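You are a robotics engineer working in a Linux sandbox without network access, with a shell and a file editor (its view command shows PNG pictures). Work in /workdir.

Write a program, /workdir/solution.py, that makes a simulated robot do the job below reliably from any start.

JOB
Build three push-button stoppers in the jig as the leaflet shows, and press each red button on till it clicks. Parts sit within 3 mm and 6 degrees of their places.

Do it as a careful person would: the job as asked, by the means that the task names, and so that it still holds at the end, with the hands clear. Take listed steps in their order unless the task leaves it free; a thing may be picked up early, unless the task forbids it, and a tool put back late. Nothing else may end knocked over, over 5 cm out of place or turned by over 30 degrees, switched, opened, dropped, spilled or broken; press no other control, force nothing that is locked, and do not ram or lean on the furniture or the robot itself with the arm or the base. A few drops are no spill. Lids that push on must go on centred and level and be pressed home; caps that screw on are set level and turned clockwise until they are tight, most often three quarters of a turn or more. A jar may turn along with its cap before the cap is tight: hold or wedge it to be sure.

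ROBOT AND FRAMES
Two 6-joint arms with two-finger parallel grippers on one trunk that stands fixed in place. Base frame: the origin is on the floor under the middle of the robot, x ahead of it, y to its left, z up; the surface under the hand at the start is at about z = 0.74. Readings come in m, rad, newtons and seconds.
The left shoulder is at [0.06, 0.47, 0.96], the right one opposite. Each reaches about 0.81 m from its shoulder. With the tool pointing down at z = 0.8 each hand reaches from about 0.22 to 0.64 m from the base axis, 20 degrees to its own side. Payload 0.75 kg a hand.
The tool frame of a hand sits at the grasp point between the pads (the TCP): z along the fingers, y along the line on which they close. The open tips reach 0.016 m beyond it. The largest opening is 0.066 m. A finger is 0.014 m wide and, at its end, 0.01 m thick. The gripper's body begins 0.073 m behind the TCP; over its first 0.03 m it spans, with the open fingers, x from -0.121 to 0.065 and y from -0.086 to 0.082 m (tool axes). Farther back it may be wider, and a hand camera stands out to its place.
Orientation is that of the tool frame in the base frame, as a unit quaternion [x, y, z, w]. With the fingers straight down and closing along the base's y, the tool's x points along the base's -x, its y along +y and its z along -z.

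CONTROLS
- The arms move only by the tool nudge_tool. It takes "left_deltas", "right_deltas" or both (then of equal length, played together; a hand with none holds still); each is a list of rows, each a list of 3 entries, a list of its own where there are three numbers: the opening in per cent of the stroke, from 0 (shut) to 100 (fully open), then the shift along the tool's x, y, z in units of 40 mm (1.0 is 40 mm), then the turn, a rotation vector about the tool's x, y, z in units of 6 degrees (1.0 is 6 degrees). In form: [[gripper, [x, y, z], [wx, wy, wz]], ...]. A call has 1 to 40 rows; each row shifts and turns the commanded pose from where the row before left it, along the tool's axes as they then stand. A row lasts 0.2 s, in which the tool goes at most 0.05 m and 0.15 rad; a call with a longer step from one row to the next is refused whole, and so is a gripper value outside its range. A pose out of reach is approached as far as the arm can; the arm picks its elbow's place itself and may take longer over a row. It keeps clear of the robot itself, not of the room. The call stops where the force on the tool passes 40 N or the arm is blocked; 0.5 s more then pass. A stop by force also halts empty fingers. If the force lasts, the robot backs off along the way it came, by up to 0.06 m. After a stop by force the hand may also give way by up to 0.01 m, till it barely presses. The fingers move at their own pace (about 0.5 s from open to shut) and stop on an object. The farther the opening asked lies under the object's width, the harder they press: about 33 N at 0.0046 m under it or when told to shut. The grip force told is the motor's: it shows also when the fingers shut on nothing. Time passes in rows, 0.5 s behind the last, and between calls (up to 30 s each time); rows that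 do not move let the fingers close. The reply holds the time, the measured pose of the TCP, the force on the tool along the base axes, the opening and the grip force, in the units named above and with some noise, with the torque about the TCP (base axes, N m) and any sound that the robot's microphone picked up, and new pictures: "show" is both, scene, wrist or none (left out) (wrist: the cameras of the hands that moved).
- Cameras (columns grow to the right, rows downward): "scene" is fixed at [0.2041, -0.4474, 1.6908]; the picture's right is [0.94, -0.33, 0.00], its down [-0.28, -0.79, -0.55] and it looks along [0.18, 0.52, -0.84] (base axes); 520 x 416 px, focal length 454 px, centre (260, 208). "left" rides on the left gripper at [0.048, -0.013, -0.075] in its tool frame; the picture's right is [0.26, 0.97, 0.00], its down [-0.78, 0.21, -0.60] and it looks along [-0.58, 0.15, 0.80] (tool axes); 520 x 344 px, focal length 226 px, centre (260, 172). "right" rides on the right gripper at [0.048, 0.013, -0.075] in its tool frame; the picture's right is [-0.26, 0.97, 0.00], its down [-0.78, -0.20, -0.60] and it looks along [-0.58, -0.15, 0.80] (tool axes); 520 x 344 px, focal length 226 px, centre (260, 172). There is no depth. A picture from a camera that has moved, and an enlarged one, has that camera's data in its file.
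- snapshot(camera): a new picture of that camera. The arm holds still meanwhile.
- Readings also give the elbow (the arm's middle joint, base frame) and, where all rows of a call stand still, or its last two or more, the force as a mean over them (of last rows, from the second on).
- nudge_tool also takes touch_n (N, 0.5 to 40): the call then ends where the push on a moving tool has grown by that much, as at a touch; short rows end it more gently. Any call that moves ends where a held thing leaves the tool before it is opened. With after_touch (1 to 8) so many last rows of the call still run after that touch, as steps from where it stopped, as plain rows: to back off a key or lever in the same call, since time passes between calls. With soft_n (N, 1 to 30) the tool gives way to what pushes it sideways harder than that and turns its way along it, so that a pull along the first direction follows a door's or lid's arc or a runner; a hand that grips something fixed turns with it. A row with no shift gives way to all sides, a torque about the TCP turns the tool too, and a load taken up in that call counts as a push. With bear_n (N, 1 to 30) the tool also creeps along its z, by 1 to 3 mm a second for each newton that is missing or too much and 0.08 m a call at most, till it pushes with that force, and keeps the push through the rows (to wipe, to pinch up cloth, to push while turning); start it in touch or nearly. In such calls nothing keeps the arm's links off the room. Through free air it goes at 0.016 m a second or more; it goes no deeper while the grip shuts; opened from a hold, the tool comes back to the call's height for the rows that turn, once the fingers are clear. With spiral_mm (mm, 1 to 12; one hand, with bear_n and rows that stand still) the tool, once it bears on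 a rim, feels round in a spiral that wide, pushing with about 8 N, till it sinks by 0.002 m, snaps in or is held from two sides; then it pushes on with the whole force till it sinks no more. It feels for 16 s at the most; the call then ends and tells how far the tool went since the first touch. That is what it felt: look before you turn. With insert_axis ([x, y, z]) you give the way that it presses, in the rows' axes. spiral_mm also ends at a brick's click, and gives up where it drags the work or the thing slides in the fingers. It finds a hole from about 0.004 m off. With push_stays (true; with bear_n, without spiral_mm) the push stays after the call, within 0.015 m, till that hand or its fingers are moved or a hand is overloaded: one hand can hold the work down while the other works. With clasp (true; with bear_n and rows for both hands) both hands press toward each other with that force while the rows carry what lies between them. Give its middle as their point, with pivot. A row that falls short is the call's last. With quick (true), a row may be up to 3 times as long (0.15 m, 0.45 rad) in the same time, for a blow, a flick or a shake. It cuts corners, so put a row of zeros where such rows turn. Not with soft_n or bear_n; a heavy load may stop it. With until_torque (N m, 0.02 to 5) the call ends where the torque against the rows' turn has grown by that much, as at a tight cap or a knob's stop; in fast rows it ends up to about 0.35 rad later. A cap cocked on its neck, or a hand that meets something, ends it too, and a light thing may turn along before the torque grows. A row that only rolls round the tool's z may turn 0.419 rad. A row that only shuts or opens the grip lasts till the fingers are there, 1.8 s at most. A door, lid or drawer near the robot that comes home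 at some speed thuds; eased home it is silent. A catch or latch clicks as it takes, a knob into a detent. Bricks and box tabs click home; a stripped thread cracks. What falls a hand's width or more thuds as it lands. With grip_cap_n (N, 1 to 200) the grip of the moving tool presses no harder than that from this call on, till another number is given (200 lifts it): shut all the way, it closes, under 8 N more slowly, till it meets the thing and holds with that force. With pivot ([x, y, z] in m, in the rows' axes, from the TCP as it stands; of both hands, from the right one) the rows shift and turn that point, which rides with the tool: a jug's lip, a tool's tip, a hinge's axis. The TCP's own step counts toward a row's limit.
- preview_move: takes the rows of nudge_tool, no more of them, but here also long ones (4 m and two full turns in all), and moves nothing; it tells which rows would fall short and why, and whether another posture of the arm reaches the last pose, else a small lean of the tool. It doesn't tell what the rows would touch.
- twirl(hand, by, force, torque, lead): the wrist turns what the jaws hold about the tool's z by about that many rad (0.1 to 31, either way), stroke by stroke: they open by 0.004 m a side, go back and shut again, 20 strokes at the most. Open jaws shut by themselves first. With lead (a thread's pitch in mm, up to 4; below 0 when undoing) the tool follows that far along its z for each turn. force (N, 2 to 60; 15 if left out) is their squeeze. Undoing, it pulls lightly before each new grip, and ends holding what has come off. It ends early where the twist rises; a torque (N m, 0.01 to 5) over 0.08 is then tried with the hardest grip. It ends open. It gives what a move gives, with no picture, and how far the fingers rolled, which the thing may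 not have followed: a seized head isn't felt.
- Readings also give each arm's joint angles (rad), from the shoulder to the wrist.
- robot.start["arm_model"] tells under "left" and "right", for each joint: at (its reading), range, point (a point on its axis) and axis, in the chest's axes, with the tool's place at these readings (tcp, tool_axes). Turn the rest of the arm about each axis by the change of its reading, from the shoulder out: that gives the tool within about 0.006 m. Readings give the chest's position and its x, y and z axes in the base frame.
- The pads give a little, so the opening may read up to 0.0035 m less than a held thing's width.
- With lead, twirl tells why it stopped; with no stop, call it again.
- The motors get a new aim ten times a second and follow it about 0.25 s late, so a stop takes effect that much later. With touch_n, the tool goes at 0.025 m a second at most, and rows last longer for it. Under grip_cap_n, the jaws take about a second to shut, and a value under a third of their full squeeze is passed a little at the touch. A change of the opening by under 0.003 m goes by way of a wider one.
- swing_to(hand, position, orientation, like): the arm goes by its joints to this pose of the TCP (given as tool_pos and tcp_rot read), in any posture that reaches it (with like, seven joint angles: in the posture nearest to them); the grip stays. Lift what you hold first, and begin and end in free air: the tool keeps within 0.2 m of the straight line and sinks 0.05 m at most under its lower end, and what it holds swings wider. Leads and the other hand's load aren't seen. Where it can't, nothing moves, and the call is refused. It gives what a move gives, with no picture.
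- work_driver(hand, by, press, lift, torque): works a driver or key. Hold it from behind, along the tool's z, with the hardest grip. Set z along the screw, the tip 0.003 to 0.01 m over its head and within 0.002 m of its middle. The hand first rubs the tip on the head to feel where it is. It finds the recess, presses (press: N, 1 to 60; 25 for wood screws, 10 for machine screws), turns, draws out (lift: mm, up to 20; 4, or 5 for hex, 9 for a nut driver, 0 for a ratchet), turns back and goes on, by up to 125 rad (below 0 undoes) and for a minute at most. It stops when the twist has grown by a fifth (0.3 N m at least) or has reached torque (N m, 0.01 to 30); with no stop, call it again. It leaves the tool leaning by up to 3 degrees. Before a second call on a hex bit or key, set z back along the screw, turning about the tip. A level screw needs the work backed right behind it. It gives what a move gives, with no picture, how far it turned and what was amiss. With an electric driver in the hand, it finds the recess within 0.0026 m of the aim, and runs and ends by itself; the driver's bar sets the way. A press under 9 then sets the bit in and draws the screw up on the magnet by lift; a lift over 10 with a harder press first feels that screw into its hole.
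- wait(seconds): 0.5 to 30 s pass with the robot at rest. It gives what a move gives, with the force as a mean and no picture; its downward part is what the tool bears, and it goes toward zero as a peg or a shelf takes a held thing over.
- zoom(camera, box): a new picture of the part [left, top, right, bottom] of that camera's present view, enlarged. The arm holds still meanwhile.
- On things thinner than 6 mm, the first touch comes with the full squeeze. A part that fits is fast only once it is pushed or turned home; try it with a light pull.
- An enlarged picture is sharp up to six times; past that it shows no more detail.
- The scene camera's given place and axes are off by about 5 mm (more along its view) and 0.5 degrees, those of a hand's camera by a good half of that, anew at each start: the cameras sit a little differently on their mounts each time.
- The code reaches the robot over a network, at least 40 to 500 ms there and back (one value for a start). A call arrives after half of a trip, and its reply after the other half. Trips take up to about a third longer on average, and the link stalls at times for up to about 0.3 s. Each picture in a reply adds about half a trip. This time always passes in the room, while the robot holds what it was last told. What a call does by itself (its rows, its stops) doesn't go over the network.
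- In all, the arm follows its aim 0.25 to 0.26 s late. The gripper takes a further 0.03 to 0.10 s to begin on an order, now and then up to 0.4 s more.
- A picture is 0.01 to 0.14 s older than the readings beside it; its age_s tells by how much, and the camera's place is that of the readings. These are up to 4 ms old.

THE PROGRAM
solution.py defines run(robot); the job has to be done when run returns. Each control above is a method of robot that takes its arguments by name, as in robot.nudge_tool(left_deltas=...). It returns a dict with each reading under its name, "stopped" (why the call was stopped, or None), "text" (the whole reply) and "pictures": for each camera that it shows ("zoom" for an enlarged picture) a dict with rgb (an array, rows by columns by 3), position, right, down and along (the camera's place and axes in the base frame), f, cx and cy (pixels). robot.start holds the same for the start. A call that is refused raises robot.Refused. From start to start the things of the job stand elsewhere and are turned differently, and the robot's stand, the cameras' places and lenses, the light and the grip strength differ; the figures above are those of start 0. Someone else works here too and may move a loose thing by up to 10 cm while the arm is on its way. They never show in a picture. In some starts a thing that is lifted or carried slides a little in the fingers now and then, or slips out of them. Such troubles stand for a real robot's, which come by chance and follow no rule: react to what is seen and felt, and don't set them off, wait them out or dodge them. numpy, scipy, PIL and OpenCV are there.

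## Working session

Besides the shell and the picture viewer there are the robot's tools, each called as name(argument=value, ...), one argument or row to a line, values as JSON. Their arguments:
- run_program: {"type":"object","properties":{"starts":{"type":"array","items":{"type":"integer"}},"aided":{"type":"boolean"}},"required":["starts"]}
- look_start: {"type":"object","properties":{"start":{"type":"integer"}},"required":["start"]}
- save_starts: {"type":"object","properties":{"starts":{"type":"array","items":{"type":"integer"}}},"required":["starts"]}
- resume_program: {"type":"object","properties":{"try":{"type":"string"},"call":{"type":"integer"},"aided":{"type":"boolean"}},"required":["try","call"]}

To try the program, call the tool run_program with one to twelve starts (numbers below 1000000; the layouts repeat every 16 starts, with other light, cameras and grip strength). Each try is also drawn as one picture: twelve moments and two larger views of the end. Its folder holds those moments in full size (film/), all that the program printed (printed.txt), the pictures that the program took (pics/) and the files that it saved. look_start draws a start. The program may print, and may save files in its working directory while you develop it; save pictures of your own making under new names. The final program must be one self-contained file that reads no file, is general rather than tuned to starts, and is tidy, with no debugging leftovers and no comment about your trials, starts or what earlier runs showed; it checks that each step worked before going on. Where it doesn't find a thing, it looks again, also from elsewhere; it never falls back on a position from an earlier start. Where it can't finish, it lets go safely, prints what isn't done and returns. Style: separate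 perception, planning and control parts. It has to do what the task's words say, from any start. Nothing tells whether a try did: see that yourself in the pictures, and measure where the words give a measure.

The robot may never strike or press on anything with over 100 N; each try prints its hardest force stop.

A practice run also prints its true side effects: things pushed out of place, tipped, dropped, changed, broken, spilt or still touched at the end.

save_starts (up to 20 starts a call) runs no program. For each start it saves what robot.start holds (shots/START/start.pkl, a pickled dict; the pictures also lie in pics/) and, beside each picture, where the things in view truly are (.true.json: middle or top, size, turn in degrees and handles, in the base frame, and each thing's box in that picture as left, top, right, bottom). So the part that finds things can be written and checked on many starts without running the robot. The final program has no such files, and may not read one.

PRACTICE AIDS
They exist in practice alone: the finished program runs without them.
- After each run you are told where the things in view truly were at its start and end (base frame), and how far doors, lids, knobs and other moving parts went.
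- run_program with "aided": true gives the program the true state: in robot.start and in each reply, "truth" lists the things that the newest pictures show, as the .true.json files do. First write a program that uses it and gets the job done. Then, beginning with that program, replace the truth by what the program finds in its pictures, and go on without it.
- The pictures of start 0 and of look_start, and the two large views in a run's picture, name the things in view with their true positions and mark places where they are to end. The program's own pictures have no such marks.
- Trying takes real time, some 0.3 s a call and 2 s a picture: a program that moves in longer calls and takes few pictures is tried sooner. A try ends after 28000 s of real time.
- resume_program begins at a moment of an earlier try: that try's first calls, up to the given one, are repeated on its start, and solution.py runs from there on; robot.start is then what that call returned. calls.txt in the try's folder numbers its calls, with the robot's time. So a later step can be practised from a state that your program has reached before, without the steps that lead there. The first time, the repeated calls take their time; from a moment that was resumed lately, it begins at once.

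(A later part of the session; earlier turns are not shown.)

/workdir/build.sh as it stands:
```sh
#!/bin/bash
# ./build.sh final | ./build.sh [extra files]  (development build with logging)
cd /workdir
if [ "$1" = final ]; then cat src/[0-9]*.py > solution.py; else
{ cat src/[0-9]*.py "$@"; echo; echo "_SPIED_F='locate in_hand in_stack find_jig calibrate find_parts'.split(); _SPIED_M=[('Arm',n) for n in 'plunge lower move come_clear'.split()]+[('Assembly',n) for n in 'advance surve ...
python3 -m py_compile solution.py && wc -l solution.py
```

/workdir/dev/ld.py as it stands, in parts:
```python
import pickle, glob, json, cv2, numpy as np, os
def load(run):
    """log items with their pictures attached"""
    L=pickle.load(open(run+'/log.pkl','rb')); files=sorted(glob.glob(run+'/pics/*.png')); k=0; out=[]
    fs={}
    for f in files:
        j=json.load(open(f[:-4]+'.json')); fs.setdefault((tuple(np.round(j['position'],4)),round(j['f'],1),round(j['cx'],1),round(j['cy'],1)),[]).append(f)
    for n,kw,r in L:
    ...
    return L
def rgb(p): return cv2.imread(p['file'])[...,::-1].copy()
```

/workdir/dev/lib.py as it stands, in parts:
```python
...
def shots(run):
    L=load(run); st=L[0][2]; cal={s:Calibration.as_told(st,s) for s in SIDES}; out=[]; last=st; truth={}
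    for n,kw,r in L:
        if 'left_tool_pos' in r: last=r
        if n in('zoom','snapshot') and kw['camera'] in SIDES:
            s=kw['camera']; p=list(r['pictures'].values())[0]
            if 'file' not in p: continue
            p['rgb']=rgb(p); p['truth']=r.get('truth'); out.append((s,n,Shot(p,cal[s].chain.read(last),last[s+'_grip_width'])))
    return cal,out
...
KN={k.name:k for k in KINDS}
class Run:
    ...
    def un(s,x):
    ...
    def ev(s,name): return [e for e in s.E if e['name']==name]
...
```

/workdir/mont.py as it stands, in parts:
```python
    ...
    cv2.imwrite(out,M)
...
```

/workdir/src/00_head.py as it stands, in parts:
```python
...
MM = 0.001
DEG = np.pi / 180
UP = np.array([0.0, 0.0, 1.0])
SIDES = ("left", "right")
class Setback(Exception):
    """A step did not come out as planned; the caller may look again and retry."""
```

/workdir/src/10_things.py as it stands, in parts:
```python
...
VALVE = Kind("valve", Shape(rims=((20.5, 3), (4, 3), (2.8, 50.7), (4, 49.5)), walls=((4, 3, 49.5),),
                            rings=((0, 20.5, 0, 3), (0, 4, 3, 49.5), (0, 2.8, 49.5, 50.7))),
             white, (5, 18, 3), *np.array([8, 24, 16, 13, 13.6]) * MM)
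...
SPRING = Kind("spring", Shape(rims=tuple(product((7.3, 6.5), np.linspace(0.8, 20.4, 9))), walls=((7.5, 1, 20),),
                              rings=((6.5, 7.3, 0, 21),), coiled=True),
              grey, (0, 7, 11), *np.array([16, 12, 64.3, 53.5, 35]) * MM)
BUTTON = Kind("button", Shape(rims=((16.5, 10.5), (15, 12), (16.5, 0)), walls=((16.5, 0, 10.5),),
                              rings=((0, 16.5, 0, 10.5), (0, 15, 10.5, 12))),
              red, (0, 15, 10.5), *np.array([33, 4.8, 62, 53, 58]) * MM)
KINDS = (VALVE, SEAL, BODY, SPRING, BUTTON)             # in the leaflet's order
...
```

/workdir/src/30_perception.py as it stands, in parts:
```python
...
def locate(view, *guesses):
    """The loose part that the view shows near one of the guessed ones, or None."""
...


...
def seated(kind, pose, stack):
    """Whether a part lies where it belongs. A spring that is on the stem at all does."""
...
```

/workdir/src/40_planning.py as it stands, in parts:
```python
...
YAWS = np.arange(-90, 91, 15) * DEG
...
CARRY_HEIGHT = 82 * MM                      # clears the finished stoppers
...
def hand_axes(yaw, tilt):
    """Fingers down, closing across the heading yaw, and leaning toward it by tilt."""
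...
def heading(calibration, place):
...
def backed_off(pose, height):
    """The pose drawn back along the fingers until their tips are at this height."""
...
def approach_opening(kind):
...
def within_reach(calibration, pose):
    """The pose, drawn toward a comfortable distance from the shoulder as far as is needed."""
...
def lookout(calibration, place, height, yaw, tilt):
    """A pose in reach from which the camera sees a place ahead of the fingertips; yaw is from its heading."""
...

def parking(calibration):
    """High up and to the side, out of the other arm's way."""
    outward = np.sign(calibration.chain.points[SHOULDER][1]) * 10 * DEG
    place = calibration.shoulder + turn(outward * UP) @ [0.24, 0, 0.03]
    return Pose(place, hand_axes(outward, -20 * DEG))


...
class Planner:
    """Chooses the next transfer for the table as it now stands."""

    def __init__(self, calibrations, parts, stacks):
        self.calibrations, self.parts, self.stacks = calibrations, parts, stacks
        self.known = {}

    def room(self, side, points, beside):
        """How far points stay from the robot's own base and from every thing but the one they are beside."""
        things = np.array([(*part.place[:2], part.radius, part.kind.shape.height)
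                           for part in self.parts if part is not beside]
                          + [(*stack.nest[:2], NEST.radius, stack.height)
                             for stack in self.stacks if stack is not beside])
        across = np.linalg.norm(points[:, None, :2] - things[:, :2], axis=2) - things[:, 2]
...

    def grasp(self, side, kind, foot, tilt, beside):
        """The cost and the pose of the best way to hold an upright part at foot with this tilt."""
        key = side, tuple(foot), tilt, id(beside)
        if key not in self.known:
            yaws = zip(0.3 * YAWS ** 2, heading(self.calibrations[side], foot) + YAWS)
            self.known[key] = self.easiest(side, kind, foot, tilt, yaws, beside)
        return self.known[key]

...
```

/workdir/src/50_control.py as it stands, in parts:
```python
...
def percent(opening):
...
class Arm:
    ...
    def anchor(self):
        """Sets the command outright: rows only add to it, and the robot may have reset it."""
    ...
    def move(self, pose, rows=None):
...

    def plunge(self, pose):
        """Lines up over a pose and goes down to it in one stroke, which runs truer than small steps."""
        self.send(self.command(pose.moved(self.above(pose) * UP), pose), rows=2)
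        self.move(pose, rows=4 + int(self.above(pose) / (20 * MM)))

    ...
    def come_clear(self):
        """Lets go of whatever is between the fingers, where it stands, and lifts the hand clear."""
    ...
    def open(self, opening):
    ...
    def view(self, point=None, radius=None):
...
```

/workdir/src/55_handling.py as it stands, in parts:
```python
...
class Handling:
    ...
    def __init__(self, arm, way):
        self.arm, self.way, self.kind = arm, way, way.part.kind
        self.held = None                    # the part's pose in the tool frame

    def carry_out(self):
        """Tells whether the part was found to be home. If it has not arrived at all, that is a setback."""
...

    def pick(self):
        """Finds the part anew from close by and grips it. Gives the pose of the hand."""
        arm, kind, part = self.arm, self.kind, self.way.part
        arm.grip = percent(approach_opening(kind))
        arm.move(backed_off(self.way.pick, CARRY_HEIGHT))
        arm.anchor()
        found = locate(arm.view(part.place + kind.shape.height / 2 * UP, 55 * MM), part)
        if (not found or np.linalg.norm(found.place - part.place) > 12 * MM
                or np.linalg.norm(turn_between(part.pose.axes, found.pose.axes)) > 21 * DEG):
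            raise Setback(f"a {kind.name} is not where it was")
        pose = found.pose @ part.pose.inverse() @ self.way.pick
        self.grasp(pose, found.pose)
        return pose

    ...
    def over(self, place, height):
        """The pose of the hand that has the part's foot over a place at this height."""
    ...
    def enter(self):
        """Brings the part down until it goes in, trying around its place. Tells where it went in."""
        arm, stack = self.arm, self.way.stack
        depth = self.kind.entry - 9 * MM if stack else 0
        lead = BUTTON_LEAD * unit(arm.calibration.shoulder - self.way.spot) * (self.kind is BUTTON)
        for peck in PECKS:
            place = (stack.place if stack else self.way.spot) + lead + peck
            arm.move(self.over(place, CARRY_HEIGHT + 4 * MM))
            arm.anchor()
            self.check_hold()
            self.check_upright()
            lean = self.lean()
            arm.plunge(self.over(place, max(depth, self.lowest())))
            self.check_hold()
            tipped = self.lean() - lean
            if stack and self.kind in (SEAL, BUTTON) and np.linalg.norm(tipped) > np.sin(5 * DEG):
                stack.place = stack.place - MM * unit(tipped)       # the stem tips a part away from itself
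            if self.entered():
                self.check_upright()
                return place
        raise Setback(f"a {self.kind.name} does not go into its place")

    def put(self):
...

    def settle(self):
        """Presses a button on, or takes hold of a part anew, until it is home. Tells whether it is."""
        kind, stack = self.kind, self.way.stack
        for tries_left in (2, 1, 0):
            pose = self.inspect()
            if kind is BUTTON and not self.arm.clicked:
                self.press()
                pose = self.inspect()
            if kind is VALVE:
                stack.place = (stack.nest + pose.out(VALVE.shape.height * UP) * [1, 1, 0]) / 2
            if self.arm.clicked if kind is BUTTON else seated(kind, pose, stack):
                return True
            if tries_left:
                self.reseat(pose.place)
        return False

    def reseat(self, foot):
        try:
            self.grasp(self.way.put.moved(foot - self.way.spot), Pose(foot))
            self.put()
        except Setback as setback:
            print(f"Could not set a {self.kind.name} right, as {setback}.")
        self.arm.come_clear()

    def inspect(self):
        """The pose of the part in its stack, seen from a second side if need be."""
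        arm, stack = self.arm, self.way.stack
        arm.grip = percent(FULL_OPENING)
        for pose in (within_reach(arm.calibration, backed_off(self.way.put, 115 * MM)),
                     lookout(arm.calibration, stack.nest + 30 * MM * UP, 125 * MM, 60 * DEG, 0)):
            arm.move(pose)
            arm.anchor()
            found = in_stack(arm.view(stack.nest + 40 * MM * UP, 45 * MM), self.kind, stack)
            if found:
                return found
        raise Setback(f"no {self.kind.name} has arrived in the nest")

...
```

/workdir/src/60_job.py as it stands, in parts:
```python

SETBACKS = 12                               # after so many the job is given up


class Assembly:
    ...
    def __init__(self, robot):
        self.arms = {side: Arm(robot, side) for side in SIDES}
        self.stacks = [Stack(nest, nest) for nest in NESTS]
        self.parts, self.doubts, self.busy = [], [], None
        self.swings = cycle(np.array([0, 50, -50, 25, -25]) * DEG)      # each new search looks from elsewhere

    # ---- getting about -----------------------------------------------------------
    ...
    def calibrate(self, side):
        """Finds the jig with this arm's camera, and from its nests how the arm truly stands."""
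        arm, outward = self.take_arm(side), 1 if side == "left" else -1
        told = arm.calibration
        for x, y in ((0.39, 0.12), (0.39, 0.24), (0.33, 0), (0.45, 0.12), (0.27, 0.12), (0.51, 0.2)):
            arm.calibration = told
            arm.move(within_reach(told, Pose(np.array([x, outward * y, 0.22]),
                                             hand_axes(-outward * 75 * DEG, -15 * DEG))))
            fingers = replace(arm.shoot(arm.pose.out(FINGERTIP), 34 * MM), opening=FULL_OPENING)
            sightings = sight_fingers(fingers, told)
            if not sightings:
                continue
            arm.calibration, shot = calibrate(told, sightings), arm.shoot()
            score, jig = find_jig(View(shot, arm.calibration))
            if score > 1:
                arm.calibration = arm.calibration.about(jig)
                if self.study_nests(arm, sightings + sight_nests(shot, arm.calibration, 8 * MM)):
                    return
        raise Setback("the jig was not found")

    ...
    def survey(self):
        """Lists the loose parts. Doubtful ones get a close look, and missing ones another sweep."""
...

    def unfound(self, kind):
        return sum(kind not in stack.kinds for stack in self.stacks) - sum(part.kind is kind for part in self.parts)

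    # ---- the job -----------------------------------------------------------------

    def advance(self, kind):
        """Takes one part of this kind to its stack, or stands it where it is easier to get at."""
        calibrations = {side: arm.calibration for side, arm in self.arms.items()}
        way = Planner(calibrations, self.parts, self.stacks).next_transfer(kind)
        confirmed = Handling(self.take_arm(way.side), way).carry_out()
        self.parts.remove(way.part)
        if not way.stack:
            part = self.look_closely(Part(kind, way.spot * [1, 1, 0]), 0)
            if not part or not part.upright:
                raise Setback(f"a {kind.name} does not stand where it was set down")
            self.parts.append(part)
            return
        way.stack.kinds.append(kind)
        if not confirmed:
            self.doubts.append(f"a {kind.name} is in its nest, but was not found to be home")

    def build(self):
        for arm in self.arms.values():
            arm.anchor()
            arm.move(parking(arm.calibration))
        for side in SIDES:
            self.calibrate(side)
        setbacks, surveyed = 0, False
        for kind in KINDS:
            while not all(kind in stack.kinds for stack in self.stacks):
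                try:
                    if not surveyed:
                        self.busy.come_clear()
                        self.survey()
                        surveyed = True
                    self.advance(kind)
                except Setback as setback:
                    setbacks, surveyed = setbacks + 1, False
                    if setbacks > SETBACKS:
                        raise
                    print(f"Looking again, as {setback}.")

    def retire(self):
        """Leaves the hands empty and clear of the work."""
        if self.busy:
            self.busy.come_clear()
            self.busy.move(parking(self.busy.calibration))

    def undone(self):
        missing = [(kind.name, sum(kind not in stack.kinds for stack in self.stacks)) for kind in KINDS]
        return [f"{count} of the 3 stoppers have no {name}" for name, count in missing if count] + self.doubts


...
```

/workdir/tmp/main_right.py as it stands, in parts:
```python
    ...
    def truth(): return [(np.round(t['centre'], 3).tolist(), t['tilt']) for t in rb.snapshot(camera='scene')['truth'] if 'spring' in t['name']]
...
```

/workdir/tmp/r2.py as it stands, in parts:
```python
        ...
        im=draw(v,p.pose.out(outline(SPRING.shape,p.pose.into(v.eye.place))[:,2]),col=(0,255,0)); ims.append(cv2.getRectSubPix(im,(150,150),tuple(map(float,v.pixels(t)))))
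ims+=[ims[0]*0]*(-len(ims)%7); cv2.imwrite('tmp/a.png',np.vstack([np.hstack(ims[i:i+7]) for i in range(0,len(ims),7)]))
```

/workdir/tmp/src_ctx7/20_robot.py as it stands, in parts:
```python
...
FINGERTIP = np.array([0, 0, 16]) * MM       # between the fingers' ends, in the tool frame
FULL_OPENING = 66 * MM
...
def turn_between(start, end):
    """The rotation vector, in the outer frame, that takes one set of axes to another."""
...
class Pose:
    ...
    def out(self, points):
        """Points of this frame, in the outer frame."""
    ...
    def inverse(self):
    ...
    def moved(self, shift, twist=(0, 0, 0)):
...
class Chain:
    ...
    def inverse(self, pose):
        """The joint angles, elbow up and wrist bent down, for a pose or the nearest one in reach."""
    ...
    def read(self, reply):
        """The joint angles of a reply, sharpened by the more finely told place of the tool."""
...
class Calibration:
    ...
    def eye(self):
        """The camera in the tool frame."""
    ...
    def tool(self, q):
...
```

```bash
cd /workdir && python3 - <<'EOF'
def sub(f, old, new, n=1):
    s=open(f).read(); assert s.count(old)==n,(f,old,s.count(old)); open(f,'w').write(s.replace(old,new))
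P='src/40_planning.py'
sub(P,'''def parking(calibration):''','''def viewpoints(calibration, first, place, height):
    """Poses for looking at a place: the given one, then two from which glare and shadows fall otherwise."""
    yield first
    for yaw, tilt in ((60 * DEG, 0), (-60 * DEG, 20 * DEG)):
        yield lookout(calibration, place, height, yaw, tilt)


def parking(calibration):''')
sub(P,'''    """Chooses the next transfer for the table as it now stands."""

    def __init__(self, calibrations, parts, stacks):
        self.calibrations, self.parts, self.stacks = calibrations, parts, stacks
''','''    """Chooses the next transfer for the table as it now stands, the hand turned by about swing from its heading."""

    def __init__(self, calibrations, parts, stacks, swing=0):
        self.calibrations, self.parts, self.stacks, self.swing = calibrations, parts, stacks, swing
''')
sub(P,'''zip(0.3 * YAWS ** 2, heading''','''zip(0.3 * (YAWS - self.swing) ** 2, heading''')

H='src/55_handling.py'
s=open(H).read()
a=s.index('    def pick(self)'); b=s.index('    def grasp(self')
s=s[:a]+'''    def find(self):
        """Finds the part anew from close by, and leaves the hand ready to come down on it."""
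        arm, part, ready = self.arm, self.way.part, backed_off(self.way.pick, CARRY_HEIGHT)
        arm.grip = percent(approach_opening(self.kind))
        for pose in viewpoints(arm.calibration, ready, part.place, 100 * MM):
            arm.go(pose)
            found = locate(arm.view(part.place + self.kind.shape.height / 2 * UP, 55 * MM), part)
            if found:
                break
        if (not found or np.linalg.norm(found.place - part.place) > 12 * MM
                or np.linalg.norm(turn_between(part.pose.axes, found.pose.axes)) > 21 * DEG):
            raise Setback(f"a {self.kind.name} is not where it was")
        if pose is not ready:
            arm.go(ready)
        return found

    def pick(self):
        """Grips the part where it is found. Gives the pose of the hand."""
        found = self.find()
        pose = found.pose @ self.way.part.pose.inverse() @ self.way.pick
        self.grasp(pose, found.pose)
        return pose

'''+s[b:]
open(H,'w').write(s)
sub(H,'''            arm.move(self.over(place, CARRY_HEIGHT + 4 * MM))
            arm.anchor()
''','''            arm.go(self.over(place, CARRY_HEIGHT + 4 * MM))
''')
sub(H,'''        """The pose of the part in its stack, seen from a second side if need be."""
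        arm, stack = self.arm, self.way.stack
        arm.grip = percent(FULL_OPENING)
        for pose in (within_reach(arm.calibration, backed_off(self.way.put, 115 * MM)),
                     lookout(arm.calibration, stack.nest + 30 * MM * UP, 125 * MM, 60 * DEG, 0)):
            arm.move(pose)
            arm.anchor()
''','''        """The pose of the part in its stack, seen from other sides if need be."""
        arm, stack = self.arm, self.way.stack
        arm.grip = percent(FULL_OPENING)
        above = within_reach(arm.calibration, backed_off(self.way.put, 115 * MM))
        for pose in viewpoints(arm.calibration, above, stack.nest + 30 * MM * UP, 125 * MM):
            arm.go(pose)
''')
C='src/50_control.py'
sub(C,'''    def plunge(self, pose):''','''    def go(self, pose):
        """Moves to a pose in free air and anchors the command there."""
        self.move(pose)
        self.anchor()

    def plunge(self, pose):''')

J='src/60_job.py'
sub(J,'''SETBACKS = 12                               # after so many the job is given up
''','''ATTEMPTS = 8                                # at one part, before the job is given up
SWINGS = np.array([0, 50, -50, 25, -25]) * DEG          # turns of the hand, to look or to try from elsewhere

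# Where a hand looks for the jig: ahead of the robot, and toward the hand's own side.
JIG_LOOKS = ((0.39, 0.12), (0.33, 0), (0.39, 0.24), (0.39, -0.04), (0.45, 0.12), (0.3, -0.05), (0.27, 0.12), (0.5, 0.2))
''')
sub(J,'''        self.swings = cycle(np.array([0, 50, -50, 25, -25]) * DEG)      # each new search looks from elsewhere
''','''        self.swings = cycle(SWINGS)
''')
sub(J,'''        for x, y in ((0.39, 0.12), (0.39, 0.24), (0.33, 0), (0.45, 0.12), (0.27, 0.12), (0.51, 0.2)):
''','''        for yaw, (x, y) in product((75 * DEG, 50 * DEG), JIG_LOOKS):
''')
sub(J,'''            arm.move(within_reach(told, Pose(np.array([x, outward * y, 0.22]),
                                             hand_axes(-outward * 75 * DEG, -15 * DEG))))
''','''            arm.move(within_reach(told, Pose(np.array([x, outward * y, 0.22]), hand_axes(-outward * yaw, -15 * DEG))))
''')
sub(J,'''    def advance(self, kind):''','''    def advance(self, kind, swing):''')
sub(J,'''self.parts, self.stacks).next_transfer''','''self.parts, self.stacks, swing).next_transfer''')
s=open(J).read()
a=s.index('    def build(self)'); b=s.index('    def retire(self')
s=s[:a]+'''    def persist(self, kind):
        """Advances one part. After a setback it looks again; after a second it also holds the hand otherwise."""
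        for attempt, swing in zip(range(ATTEMPTS), chain([0], cycle(SWINGS))):
            try:
                if attempt or not self.parts:
                    self.busy.come_clear()
                    self.survey()
                return self.advance(kind, swing)
            except Setback as setback:
                print(f"Setback: {setback}.")
        raise Setback(f"{ATTEMPTS} attempts at a {kind.name} have failed")

    def build(self):
        for arm in self.arms.values():
            arm.anchor()
            arm.move(parking(arm.calibration))
        for side in SIDES:
            self.calibrate(side)
        for kind in KINDS:
            while self.lacking(kind):
                self.persist(kind)

'''+s[b:]
open(J,'w').write(s)
sub(J,'''        for attempt, swing in zip(range(ATTEMPTS), chain([0], cycle(SWINGS))):
''','''        for attempt in range(ATTEMPTS):
''')
sub(J,'''                return self.advance(kind, swing)
''','''                return self.advance(kind, SWINGS[max(attempt - 1, 0) % len(SWINGS)])
''')
sub(J,'''    def unfound(self, kind):
        return sum(kind not in stack.kinds for stack in self.stacks) - sum(part.kind is kind for part in self.parts)
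''','''    def lacking(self, kind):
        return sum(kind not in stack.kinds for stack in self.stacks)

    def unfound(self, kind):
        return self.lacking(kind) - sum(part.kind is kind for part in self.parts)
''')
sub(J,'''        missing = [(kind.name, sum(kind not in stack.kinds for stack in self.stacks)) for kind in KINDS]
        return [f"{count} of the 3 stoppers have no {name}" for name, count in missing if count] + self.doubts
''','''        return [f"the {kind.name} of {self.lacking(kind)} of the 3 stoppers"
                for kind in KINDS if self.lacking(kind)] + self.doubts
''')
EOF
./build.sh; awk 'length>120{print FILENAME": "FNR}' src/*.py; sed -n '/def advance/,$p' src/60_job.py
```

```text
1596 solution.py
    def advance(self, kind, swing):
        """Takes one part of this kind to its stack, or stands it where it is easier to get at."""
        calibrations = {side: arm.calibration for side, arm in self.arms.items()}
        way = Planner(calibrations, self.parts, self.stacks, swing).next_transfer(kind)
        confirmed = Handling(self.take_arm(way.side), way).carry_out()
        self.parts.remove(way.part)
        if not way.stack:
            part = self.look_closely(Part(kind, way.spot * [1, 1, 0]), 0)
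            if not part or not part.upright:
                raise Setback(f"a {kind.name} does not stand where it was set down")
            self.parts.append(part)
            return
        way.stack.kinds.append(kind)
        if not confirmed:
            self.doubts.append(f"a {kind.name} is in its nest, but was not found to be home")

    def persist(self, kind):
        """Advances one part. After a setback it looks again; after a second it also holds the hand otherwise."""
        for attempt in range(ATTEMPTS):
            try:
                if attempt or not self.parts:
                    self.busy.come_clear()
                    self.survey()
                return self.advance(kind, SWINGS[max(attempt - 1, 0) % len(SWINGS)])
            except Setback as setback:
                print(f"Setback: {setback}.")
        raise Setback(f"{ATTEMPTS} attempts at a {kind.name} have failed")

    def build(self):
        for arm in self.arms.values():
            arm.anchor()
            arm.move(parking(arm.calibration))
        for side in SIDES:
            self.calibrate(side)
        for kind in KINDS:
            while self.lacking(kind):
                self.persist(kind)

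    def retire(self):
        """Leaves the hands empty and clear of the work."""
        if self.busy:
            self.busy.come_clear()
            self.busy.move(parking(self.busy.calibration))

    def undone(self):
        return [f"the {kind.name} of {self.lacking(kind)} of the 3 stoppers"
                for kind in KINDS if self.lacking(kind)] + self.doubts


def run(robot):
    assembly = Assembly(robot)
    for stage in (assembly.build, assembly.retire):
        try:
            stage()
        except Setback as setback:
            print(f"Stopped, as {setback}.")
    undone = assembly.undone()
    print("Not done: " + "; ".join(undone) + "." if undone else "All three stoppers are built and clicked.")
```

```bash
cd /workdir && python3 - <<'EOF'
H='src/55_handling.py'
s=open(H).read()
a=s.index('    def settle(self)'); b=s.index('    def inspect(self')
s=s[:a]+'''    def settle(self):
        """Presses a button on, or takes hold of a part anew, until it is home. Tells whether it is."""
        for remedy in [self.press, self.reseat] * 2 + [self.press] if self.kind is BUTTON else [self.reseat] * 2:
            if self.is_home():
                return True
            try:
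                remedy()
            except Setback as setback:
                print(f"Could not set a {self.kind.name} right, as {setback}.")
            self.arm.come_clear()
        return self.is_home()

    def is_home(self):
        """A button is home once it has clicked; the other parts must be seen on their seats."""
        kind, stack = self.kind, self.way.stack
        if kind is BUTTON and self.arm.clicked:
            return True
        self.resting = self.inspect()
        if kind is VALVE:                   # the later parts have to meet its stem
            stack.place = (stack.nest + self.resting.out(VALVE.shape.height * UP) * [1, 1, 0]) / 2
        return kind is not BUTTON and seated(kind, self.resting, stack)

    def reseat(self):
        foot = self.resting.place
        self.grasp(self.way.put.moved(foot - self.way.spot), Pose(foot))
        self.put()

'''+s[b:]
s=s.replace('''        self.held = None                    # the part's pose in the tool frame
''','''        self.held = None                    # the part's pose in the tool frame
        self.resting = None                 # and, once it is let go, in the jig frame
''')
open(H,'w').write(s)
EOF
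./build.sh; awk 'length>120{print FILENAME": "FNR}' src/*.py
```

```text
1600 solution.py
```

run_program(
  starts=[64,70,71,72,73,74,75,78],
  aided=true,
)

```text
start 64: the program ran to its end; ended at 752 s after 415 calls; force stops 0; side effects: none; picture: runs/037_start64/film.png
truly, at the start (base frame, m): stopper valve middle [0.337, 0.426, 0.765], turned 36.0 degrees; valve seal middle [0.517, 0.176, 0.746], turned -111.0 degrees; stopper body middle [0.41, 0.278, 0.76], turned 9.0 degrees; button spring middle [0.396, -0.154, 0.751], turned -143.0 degrees; stopper valve middle [0.608, 0.211, 0.765], turned -72.0 degrees; valve seal middle [0.664, 0.324, 0.746], turned 94.0 degrees; stopper body middle [0.345, -0.078, 0.76], turned -3.0 degrees; button spring middle [0.558, -0.066, 0.751], turned 16.0 degrees; stopper valve middle [0.603, 0.054, 0.765], turned 33.0 degrees; valve seal middle [0.494, 0.297, 0.746], turned -173.0 degrees; stopper body middle [0.623, -0.222, 0.76], turned 177.0 degrees; button spring middle [0.394, -0.239, 0.751], turned -16.0 degrees; push button middle [0.351, -0.161, 0.746], turned -99.0 degrees; push button middle [0.461, -0.225, 0.746], turned 172.0 degrees; push button middle [0.474, -0.301, 0.746], turned -73.0 degrees
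truly, at the end (base frame, m): stopper body middle [0.439, 0.125, 0.781], turned -2.0 degrees; stopper valve middle [0.44, 0.041, 0.779], turned -96.0 degrees; stopper body middle [0.44, 0.041, 0.781], turned 11.0 degrees; button spring middle [0.439, 0.124, 0.786], turned 20.0 degrees; valve seal middle [0.44, 0.041, 0.764], turned 160.0 degrees; stopper body middle [0.441, -0.046, 0.781], turned -158.0 degrees; push button middle [0.439, 0.125, 0.804], turned -46.0 degrees; push button middle [0.44, 0.041, 0.804], turned -165.0 degrees; push button middle [0.44, -0.045, 0.804], turned -47.0 degrees; ribbed pressure screw middle [0.375, 0.615, 0.753], turned -90.0 degrees; screw base middle [0.42, 0.74, 0.758], turned -90.0 degrees; blue handled key middle [0.59, 0.595, 0.779], turned 0.0 degrees; silvered liner middle [0.59, 0.73, 0.829], turned 90.0 degrees
All three stoppers are built and clicked.
calls 416 real 940 cpu 117

start 70: the program ran to its end; ended at 725 s after 408 calls; force stops 0; side effects: none; picture: runs/037_start70/film.png
truly, at the start (base frame, m): stopper valve middle [0.423, 0.26, 0.765], turned -169.0 degrees; valve seal middle [0.468, 0.187, 0.746], turned 84.0 degrees; stopper body middle [0.551, 0.039, 0.76], turned 84.0 degrees; button spring middle [0.617, -0.225, 0.751], turned 176.0 degrees; stopper valve middle [0.34, 0.158, 0.765], turned -149.0 degrees; valve seal middle [0.345, -0.026, 0.746], turned -59.0 degrees; stopper body middle [0.565, -0.055, 0.76], turned -130.0 degrees; button spring middle [0.562, -0.301, 0.751], turned 14.0 degrees; stopper valve middle [0.441, 0.346, 0.765], turned -70.0 degrees; valve seal middle [0.591, 0.138, 0.746], turned -45.0 degrees; stopper body middle [0.583,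 -0.16, 0.76], turned 7.0 degrees; button spring middle [0.468, -0.252, 0.751], turned -69.0 degrees; push button middle [0.502, -0.177, 0.746], turned 27.0 degrees; push button middle [0.41, -0.313, 0.746], turned 161.0 degrees; push button middle [0.376, -0.14, 0.746], turned 155.0 degrees
truly, at the end (base frame, m): valve seal middle [0.44, 0.075, 0.764], turned 68.0 degrees; stopper body middle [0.44, 0.075, 0.781], turned 80.0 degrees; button spring middle [0.44, 0.075, 0.786], turned -155.0 degrees; stopper body middle [0.441, -0.095, 0.781], turned -125.0 degrees; stopper valve middle [0.44, 0.075, 0.779], turned -98.0 degrees; valve seal middle [0.44, -0.01, 0.764], turned -81.0 degrees; stopper body middle [0.441, -0.01, 0.781], turned 34.0 degrees; push button middle [0.44, -0.009, 0.804], turned 89.0 degrees; push button middle [0.441, -0.095, 0.804], turned -178.0 degrees; push button middle [0.44, 0.075, 0.804], turned -164.0 degrees; screw base middle [0.42, 0.69, 0.758], turned -90.0 degrees; blue handled key middle [0.59, 0.545, 0.779], turned 0.0 degrees; silvered liner middle [0.59, 0.68, 0.829], turned 90.0 degrees
All three stoppers are built and clicked.
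calls 409 real 859 cpu 112

start 71: the program ran to its end; ended at 838 s after 464 calls; force stops 0; side effects: none; picture: runs/037_start71/film.png
truly, at the start (base frame, m): stopper valve middle [0.609, -0.07, 0.765], turned -98.0 degrees; valve seal middle [0.307, 0.2, 0.746], turned 70.0 degrees; stopper body middle [0.493, -0.102, 0.76], turned -73.0 degrees; button spring middle [0.492, -0.167, 0.751], turned 7.0 degrees; stopper valve middle [0.341, 0.117, 0.765], turned -83.0 degrees; valve seal middle [0.419, 0.198, 0.746], turned 75.0 degrees; stopper body middle [0.311, -0.186, 0.76], turned -85.0 degrees; button spring middle [0.546, -0.213, 0.751], turned 172.0 degrees; stopper valve middle [0.291, -0.01, 0.765], turned -134.0 degrees; valve seal middle [0.6, 0.2, 0.746], turned 27.0 degrees; stopper body middle [0.481, -0.391, 0.76], turned -133.0 degrees; button spring middle [0.582, -0.496, 0.751], turned 159.0 degrees; push button middle [0.593, -0.174, 0.746], turned 82.0 degrees; push button middle [0.319, -0.452, 0.746], turned -152.0 degrees; push button middle [0.286, -0.312, 0.746], turned 158.0 degrees; ribbed pressure screw middle [0.325, 0.415, 0.753], turned -90.0 degrees
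truly, at the end (base frame, m): stopper valve middle [0.391, -0.159, 0.779], turned -31.0 degrees; stopper body middle [0.39, -0.245, 0.781], turned -80.0 degrees; button spring middle [0.389, -0.074, 0.786], turned 18.0 degrees; valve seal middle [0.39, -0.245, 0.764], turned 20.0 degrees; stopper body middle [0.389, -0.074, 0.781], turned -54.0 degrees; valve seal middle [0.39, -0.075, 0.764], turned -4.0 degrees; stopper body middle [0.39, -0.159, 0.781], turned -100.0 degrees; push button middle [0.39, -0.074, 0.804], turned 103.0 degrees; push button middle [0.391, -0.159, 0.804], turned -112.0 degrees; push button middle [0.39, -0.245, 0.804], turned 158.0 degrees; screw base middle [0.37, 0.54, 0.758], turned -90.0 degrees; ribbed pressure screw middle [0.325, 0.415, 0.753], turned -90.0 degrees; silvered liner middle [0.54, 0.53, 0.829], turned 90.0 degrees; blue handled key middle [0.54, 0.395, 0.779], turned 0.0 degrees
All three stoppers are built and clicked.
calls 465 real 1010 cpu 140

start 72: the program ran to its end; ended at 875 s after 446 calls; force stops 0; side effects: none; picture: runs/037_start72/film.png
truly, at the start (base frame, m): stopper valve middle [0.299, 0.335, 0.765], turned -7.0 degrees; valve seal middle [0.543, 0.415, 0.746], turned -176.0 degrees; stopper body middle [0.272, 0.14, 0.76], turned 150.0 degrees; button spring middle [0.312, 0.037, 0.751], turned 153.0 degrees; stopper valve middle [0.455, 0.241, 0.765], turned 17.0 degrees; valve seal middle [0.494, 0.009, 0.746], turned 49.0 degrees; stopper body middle [0.597, -0.146, 0.76], turned -12.0 degrees; button spring middle [0.28, -0.262, 0.751], turned 179.0 degrees; stopper valve middle [0.487, 0.099, 0.765], turned -102.0 degrees; valve seal middle [0.453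, 0.309, 0.746], turned 84.0 degrees; stopper body middle [0.585, 0.032, 0.76], turned 179.0 degrees; button spring middle [0.579, -0.025, 0.751], turned 164.0 degrees; push button middle [0.386, -0.327, 0.746], turned -42.0 degrees; push button middle [0.343, -0.171, 0.746], turned -71.0 degrees; push button middle [0.546, -0.259, 0.746], turned -101.0 degrees
truly, at the end (base frame, m): stopper body middle [0.391, 0.125, 0.781], turned 146.0 degrees; stopper body middle [0.39, 0.04, 0.781], turned 13.0 degrees; stopper body middle [0.391, -0.045, 0.781], turned 162.0 degrees; button spring middle [0.391, 0.124, 0.786], turned -177.0 degrees; push button middle [0.391, -0.045, 0.804], turned -27.0 degrees; push button middle [0.39, 0.04, 0.804], turned -65.0 degrees; push button middle [0.391, 0.125, 0.804], turned -93.0 degrees; ribbed pressure screw middle [0.325, 0.615, 0.753], turned -90.0 degrees; blue handled key middle [0.54, 0.595, 0.779], turned 0.0 degrees; screw base middle [0.37, 0.74, 0.758], turned -90.0 degrees; silvered liner middle [0.54, 0.73, 0.829], turned 90.0 degrees
Setback: there is no button in the fingers.
All three stoppers are built and clicked.
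calls 447 real 1037 cpu 131

start 73: the program ran to its end; ended at 1185 s after 646 calls; force stops 0; side effects: none; picture: runs/037_start73/film.png
truly, at the start (base frame, m): stopper valve middle [0.478, 0.144, 0.765], turned -2.0 degrees; valve seal middle [0.54, 0.254, 0.746], turned -32.0 degrees; stopper body middle [0.584, -0.245, 0.76], turned 99.0 degrees; button spring middle [0.359, 0.001, 0.751], turned -14.0 degrees; stopper valve middle [0.377, 0.126, 0.765], turned -27.0 degrees; valve seal middle [0.455, 0.259, 0.746], turned -10.0 degrees; stopper body middle [0.55, 0.094, 0.76], turned 92.0 degrees; button spring middle [0.611, -0.069, 0.751], turned 162.0 degrees; stopper valve middle [0.534, -0.088, 0.765], turned 102.0 degrees; valve seal middle [0.372, 0.268, 0.746], turned 51.0 degrees; stopper body middle [0.39, -0.251, 0.76], turned 5.0 degrees; button spring middle [0.449, -0.256, 0.751], turned 79.0 degrees; push button middle [0.35, -0.329, 0.746], turned -164.0 degrees; push button middle [0.409, -0.417, 0.746], turned 39.0 degrees; push button middle [0.603, -0.125, 0.746], turned 106.0 degrees
truly, at the end (base frame, m): valve seal middle [0.439, -0.06, 0.764], turned -87.0 degrees; stopper body middle [0.439, -0.06, 0.781], turned 123.0 degrees; valve seal middle [0.441, -0.145, 0.764], turned -57.0 degrees; stopper body middle [0.439, 0.025, 0.781], turned 81.0 degrees; button spring middle [0.438, 0.025, 0.786], turned 179.0 degrees; valve seal middle [0.439, 0.025, 0.764], turned 21.0 degrees; stopper body middle [0.44, -0.145, 0.781], turned 12.0 degrees; push button middle [0.441, -0.145, 0.804], turned -150.0 degrees; push button middle [0.44, -0.06, 0.804], turned 79.0 degrees; push button middle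 [0.44, 0.025, 0.804], turned 126.0 degrees; ribbed pressure screw middle [0.375, 0.515, 0.753], turned -90.0 degrees; screw base middle [0.42, 0.64, 0.758], turned -90.0 degrees; blue handled key middle [0.59, 0.495, 0.779], turned 0.0 degrees
Setback: a seal has turned in the fingers.
Setback: a seal has turned in the fingers.
All three stoppers are built and clicked.
calls 647 real 1522 cpu 219

start 74: the program ran to its end; ended at 700 s after 417 calls; force stops 0; side effects: none; picture: runs/037_start74/film.png
truly, at the start (base frame, m): stopper valve middle [0.341, 0.061, 0.765], turned -159.0 degrees; valve seal middle [0.529, 0.181, 0.746], turned 81.0 degrees; stopper body middle [0.568, 0.055, 0.76], turned 98.0 degrees; button spring middle [0.487, -0.272, 0.751], turned -69.0 degrees; stopper valve middle [0.444, 0.187, 0.765], turned -99.0 degrees; valve seal middle [0.343, -0.019, 0.746], turned 165.0 degrees; stopper body middle [0.633, 0.203, 0.76], turned 48.0 degrees; button spring middle [0.333, -0.181, 0.751], turned 178.0 degrees; stopper valve middle [0.486, 0.368, 0.765], turned -110.0 degrees; valve seal middle [0.344, 0.212, 0.746], turned -91.0 degrees; stopper body middle [0.535, -0.172, 0.76], turned 64.0 degrees; button spring middle [0.62, -0.133, 0.751], turned -136.0 degrees; push button middle [0.562, -0.09, 0.746], turned 85.0 degrees; push button middle [0.458, -0.364, 0.746], turned 7.0 degrees; push button middle [0.414, -0.205, 0.746], turned 35.0 degrees
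truly, at the end (base frame, m): valve seal middle [0.44, -0.009, 0.764], turned 62.0 degrees; stopper body middle [0.439, 0.075, 0.781], turned 89.0 degrees; stopper body middle [0.44, -0.009, 0.781], turned 21.0 degrees; stopper valve middle [0.439, 0.075, 0.779], turned -144.0 degrees; stopper body middle [0.44, -0.095, 0.781], turned 76.0 degrees; button spring middle [0.439, 0.076, 0.786], turned -114.0 degrees; push button middle [0.439, 0.075, 0.804], turned 88.0 degrees; push button middle [0.44, -0.009, 0.804], turned 43.0 degrees; push button middle [0.441, -0.095, 0.804], turned 43.0 degrees; ribbed pressure screw middle [0.375, 0.565, 0.753], turned -90.0 degrees; screw base middle [0.42, 0.69, 0.758], turned -90.0 degrees; blue handled key middle [0.59, 0.545, 0.779], turned 0.0 degrees; silvered liner middle [0.59, 0.68, 0.829], turned 90.0 degrees; parts block middle [0.352, 0.88, 0.746], turned -90.0 degrees
All three stoppers are built and clicked.
calls 418 real 893 cpu 113

start 75: the program ran to its end; ended at 700 s after 401 calls; force stops 0; side effects: none; picture: runs/037_start75/film.png
truly, at the start (base frame, m): stopper valve middle [0.541, 0.138, 0.765], turned 98.0 degrees; valve seal middle [0.446, 0.271, 0.746], turned -103.0 degrees; stopper body middle [0.64, 0.105, 0.76], turned -45.0 degrees; button spring middle [0.375, -0.257, 0.751], turned 173.0 degrees; stopper valve middle [0.333, -0.041, 0.765], turned -99.0 degrees; valve seal middle [0.356, 0.216, 0.746], turned -44.0 degrees; stopper body middle [0.607, -0.315, 0.76], turned 146.0 degrees; button spring middle [0.362, -0.114, 0.751], turned -172.0 degrees; stopper valve middle [0.588, 0.221, 0.765], turned 26.0 degrees; valve seal middle [0.515, -0.033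, 0.746], turned 36.0 degrees; stopper body middle [0.586, -0.123, 0.76], turned -34.0 degrees; button spring middle [0.418, -0.35, 0.751], turned 169.0 degrees; push button middle [0.423, -0.258, 0.746], turned -37.0 degrees; push button middle [0.342, -0.207, 0.746], turned 122.0 degrees; push button middle [0.348, -0.365, 0.746], turned -105.0 degrees
truly, at the end (base frame, m): stopper valve middle [0.44, 0.026, 0.779], turned 82.0 degrees; valve seal middle [0.441, -0.06, 0.764], turned -94.0 degrees; stopper body middle [0.439, 0.025, 0.781], turned -64.0 degrees; stopper body middle [0.44, -0.06, 0.781], turned 178.0 degrees; button spring middle [0.438, 0.025, 0.786], turned -139.0 degrees; stopper body middle [0.44, -0.145, 0.781], turned -27.0 degrees; push button middle [0.44, 0.026, 0.804], turned -47.0 degrees; push button middle [0.44, -0.06, 0.804], turned 126.0 degrees; push button middle [0.44, -0.145, 0.804], turned -84.0 degrees; screw base middle [0.42, 0.64, 0.758], turned -90.0 degrees; silvered liner middle [0.59, 0.63, 0.829], turned 90.0 degrees; blue handled key middle [0.59, 0.495, 0.779], turned 0.0 degrees
All three stoppers are built and clicked.
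calls 402 real 880 cpu 114

start 78: the program ran to its end; ended at 4072 s after 1346 calls; force stops 0; side effects: stop spring1 on the floor; stop body2 on the floor; picture: runs/037_start78/film.png
truly, at the start (base frame, m): stopper valve middle [0.274, 0.46, 0.765], turned 149.0 degrees; valve seal middle [0.54, 0.277, 0.746], turned 22.0 degrees; stopper body middle [0.314, 0.252, 0.76], turned -138.0 degrees; button spring middle [0.504, -0.087, 0.751], turned 104.0 degrees; stopper valve middle [0.314, 0.548, 0.765], turned 151.0 degrees; valve seal middle [0.493, 0.589, 0.746], turned -128.0 degrees; stopper body middle [0.478, 0.389, 0.76], turned -81.0 degrees; button spring middle [0.298, -0.147, 0.751], turned 60.0 degrees; stopper valve middle [0.541, 0.194, 0.765], turned -137.0 degrees; valve seal middle [0.44, 0.479, 0.746], turned -115.0 degrees; stopper body middle [0.633, 0.341, 0.76], turned 168.0 degrees; button spring middle [0.359, -0.107, 0.751], turned 1.0 degrees; push button middle [0.324, -0.046, 0.746], turned -29.0 degrees; push button middle [0.53, 0.032, 0.746], turned 64.0 degrees; push button middle [0.265, 0.118, 0.746], turned 158.0 degrees; ribbed pressure screw middle [0.325, 0.715, 0.753], turned -90.0 degrees
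truly, at the end (base frame, m): stopper valve middle [0.39, 0.225, 0.779], turned 138.0 degrees; valve seal middle [0.39, 0.054, 0.764], turned -8.0 degrees; stopper body middle [0.39, 0.14, 0.781], turned -143.0 degrees; stopper body middle [0.554, -0.465, 0.027], turned 88.0 degrees; button spring middle [0.39, 0.053, 0.78], turned 22.0 degrees; stopper body middle [0.389, 0.226, 0.781], turned 145.0 degrees; button spring middle [0.389, 0.141, 0.786], turned 28.0 degrees; push button middle [0.324, -0.046, 0.746], turned -29.0 degrees; push button middle [0.53, 0.032, 0.746], turned 64.0 degrees; push button middle [0.265, 0.118, 0.746], turned 158.0 degrees; ribbed pressure screw middle [0.325, 0.715, 0.753], turned -90.0 degrees; blue handled key middle [0.54, 0.695, 0.779], turned 0.0 degrees; screw base middle [0.37, 0.84, 0.758], turned -90.0 degrees; silvered liner middle [0.54, 0.83, 0.829], turned 90.0 degrees
Setback: a valve is not where it was.
Setback: no spring has arrived in the nest.
Setback: no loose spring was found.
Setback: no loose spring was found.
Setback: a spring is not where it was.
Setback: no arm can get at a spring.
Setback: no arm can get at a spring.
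Setback: a spring is not where it was.
Setback: a spring is not where it was.
Setback: no arm can get at a spring.
Setback: no arm can get at a spring.
Stopped, as 8 attempts at a spring have failed.
Not done: the spring of 1 of the 3 stoppers; the button of 3 of the 3 stoppers.
calls 1347 real 5789 cpu 1174
```

```bash
cd /workdir; cat > tmp/r7.py <<'EOF'
exec(open('dev/lib.py').read())
R=Run(sys.argv[1]); R.truth(150,SPRING)
for e in R.ev('carry_out'):
    w=R.un(e['args'][0][1]); print(e['call'],e['end'],w.side[0],w.part.kind.name,(w.part.place[:2]*1e3).round(),(w.spot[:2]*1e3).round(),[round(np.degrees(np.arcsin(-p.axes[2,0]))) for p in(w.pick,w.put)],round(w.cost,1),e.get('out',e.get('err')))
EOF
python3 tmp/r7.py runs/037_start78; python3 - <<'EOF'
import pickle
L=pickle.load(open('/workdir/runs/037_start78/log.pkl','rb'))
for c,(n,kw,r) in enumerate(L):
    if r.get('heard') or r.get('stopped'): print(c,n,r.get('heard'),r.get('stopped'))
EOF
```

```text
90 111 l valve [153.  54.] [0. 0.] [0, 0] 0.0 True
111 132 l valve [-77. 406.] [  0. -85.] [0, 0] 0.0 True
132 142 l valve [-118.  319.] [ 0. 85.] [0, 0] 0.0 Setback('a valve is not where it was')
181 202 l valve [-114.  225.] [ 0. 85.] [0, 0] 0.0 True
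202 225 l seal [150. 138.] [  0. -85.] [0, 0] 0.0 True
225 248 l seal [102. 450.] [0. 0.] [0, 0] 0.0 True
248 271 l seal [ 49. 339.] [-0. 85.] [0, 0] 0.0 True
271 294 l body [ 88. 249.] [  0. -85.] [0, 0] 0.0 True
294 317 l body [-77. 111.] [0. 0.] [0, 0] 0.0 True
317 340 l body [243. 201.] [-0. 85.] [5, 5] 0.2 True
341 369 r spring [ 115. -227.] [  0. -85.] [10, 10] 0.9 Setback('no spring has arrived in the nest')
761 782 r spring [ -90. -286.] [  0. -85.] [10, 10] 1.2 True
783 804 l spring [ -30. -246.] [0. 0.] [20, 20] 2.1 True
930 940 r spring [-120. -438.] [-100. -135.] [-5, -5] 0.4 Setback('a spring is not where it was')
1092 1102 l spring [ 35. 133.] [-0. 85.] [-5, -5] 2.7 Setback('a spring is not where it was')
1239 1242 r spring [ -16. -439.] [-100. -135.] [0, 0] 0.1 Setback('a spring is not where it was')
637 nudge_tool thud, thud None
```

```bash
cd /workdir && cat > tmp/r8.py <<'EOF'
exec(open('dev/lib.py').read())
R=Run(sys.argv[1]); R.truth(150,SPRING); c0,c1=int(sys.argv[2]),int(sys.argv[3]); side=sys.argv[4]; cal=[R.un(e['out']) for e in R.ev('calibrate') if e['out'][1]==side][-1]; ims=[]; kinds=[KN[k] for k in sys.argv[5].split(',')]
for c in range(c0,c1):
    n,kw,r=R.L[c]
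    if n=='zoom':
        print('  ',c,[(k.name[:2],np.round(p*1e3).astype(int).tolist(),t) for k in kinds for p,t in R.truth(c,k) if len(sys.argv)<7 or np.linalg.norm(p[:2]-np.array(eval(sys.argv[6]))*MM)<.04]); ims.append(cv2.putText(cv2.resize(rgb(list(r['pictures'].values())[0])[...,::-1],(390,258)),str(c),(5,20),0,.7,(0,255,255),2))
    elif side+'_grip_width' in r: print(c,n[:2],round(r[side+'_grip_width']*1e3,1),(cal.tool(cal.chain.read(r)).out(FINGERTIP)*1e3).round(1),np.round(r[side+'_force']),r.get('heard') or '',r['stopped'] or '')
for f in R.ev('in_hand'):
    if c0<=f['call']<=c1: o=R.un(f['out']); print('   in_hand',f['call'],round(o.support,2),o.pose.place*1e3,turn_between(np.eye(3),o.pose.axes)/DEG)
ims=ims[:8]; ims+=[ims[0]*0]*(-len(ims)%4); cv2.imwrite('tmp/a.png',np.vstack([np.hstack(ims[i:i+4]) for i in range(0,len(ims),4)]))
EOF
python3 tmp/r8.py runs/037_start78 341 372 right spring,body "(0,-85)"
```

```text
341 nu 32.0 [ 110.6 -234.9   82.9] [-10.  -9.   1.]  
342 sw 32.0 [ 109.4 -233.    82.7] [ -8. -10.   2.]  
   343 [('bo', [0, -84, 21], 0)]
344 nu 32.0 [ 118.6 -225.4   40.6] [-10.  -9.   3.]  
345 nu 32.0 [ 117.9 -224.9   39.1] [-10.  -9.   2.]  
346 nu 32.0 [ 118.6 -225.6   14.1] [2. 1. 3.]  
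347 nu 14.3 [ 117.7 -226.4   13.7] [-1. -2.  0.]  
   348 [('bo', [0, -84, 21], 0)]
349 nu 14.3 [ 118.6 -225.5   94.3] [ 2.  1. -5.]  
350 nu 14.3 [  0.9 -80.9 100.5] [-10. -17.  -1.]  
351 sw 14.3 [  0.9 -81.   98.4] [5. 7. 2.]  
   352 [('sp', [0, -83, 86], 1), ('bo', [0, -84, 21], 0)]
353 nu 14.3 [  1.4 -85.2  89.2] [ 6. 11.  1.]  
354 nu 14.3 [  1.2 -85.   67.6] [-2. -2.  3.]  
   355 [('sp', [0, -87, 56], 1), ('bo', [0, -85, 21], 0)]
356 nu 14.3 [  1.2 -84.1  62.9] [3. 5. 1.]  
357 nu 14.3 [  0.8 -84.5  61.5] [ 5.  9. -1.]  
358 nu 20.1 [  1.1 -85.3  62.3] [-1. -4. -2.]  
359 nu 19.4 [ -1.1 -88.   79.8] [11. 19. -4.]  
360 nu 19.8 [ -1.7 -88.4 118.8] [ 9. 17. -2.]  
361 sw 19.9 [ -1.2 -88.7 122.5] [-3. -3. -2.]  
   362 [('sp', [-2, -90, 96], 1), ('bo', [-2, -90, 82], 1)]
363 nu 19.9 [ -21.3 -119.6  123.9] [5. 8. 1.]  
364 sw 19.9 [ -22.2 -120.6  125. ] [-3. -5.  1.]  
   365 []
366 nu 19.7 [-35.5 -85.4 125.5] [ 2.  3. -3.]  
367 sw 19.7 [-35.  -83.9 127.1] [ 6. 18. -1.]  
   368 [('sp', [-34, -84, 99], 10), ('bo', [-33, -84, 82], 10)]
369 nu 19.7 [-34.7 -84.2 128.1] [ 5. 11. -0.]  
370 sw 19.7 [-35.2 -84.6 128. ] [ -4. -10.  -2.]  
371 nu 19.6 [ -65.8 -361.6  195.2] [ 6.  5. -0.]  
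   in_hand 349 1.0 [ 4.54  0.07 29.53] [   0.   -170.32   -0.  ]
   in_hand 353 1.0 [ 4.11 -0.07 27.23] [   0.   -170.32   -0.  ]
   in_hand 356 0.9 [ 3.91 -0.09 26.35] [   0.   -170.32   -0.  ]
```

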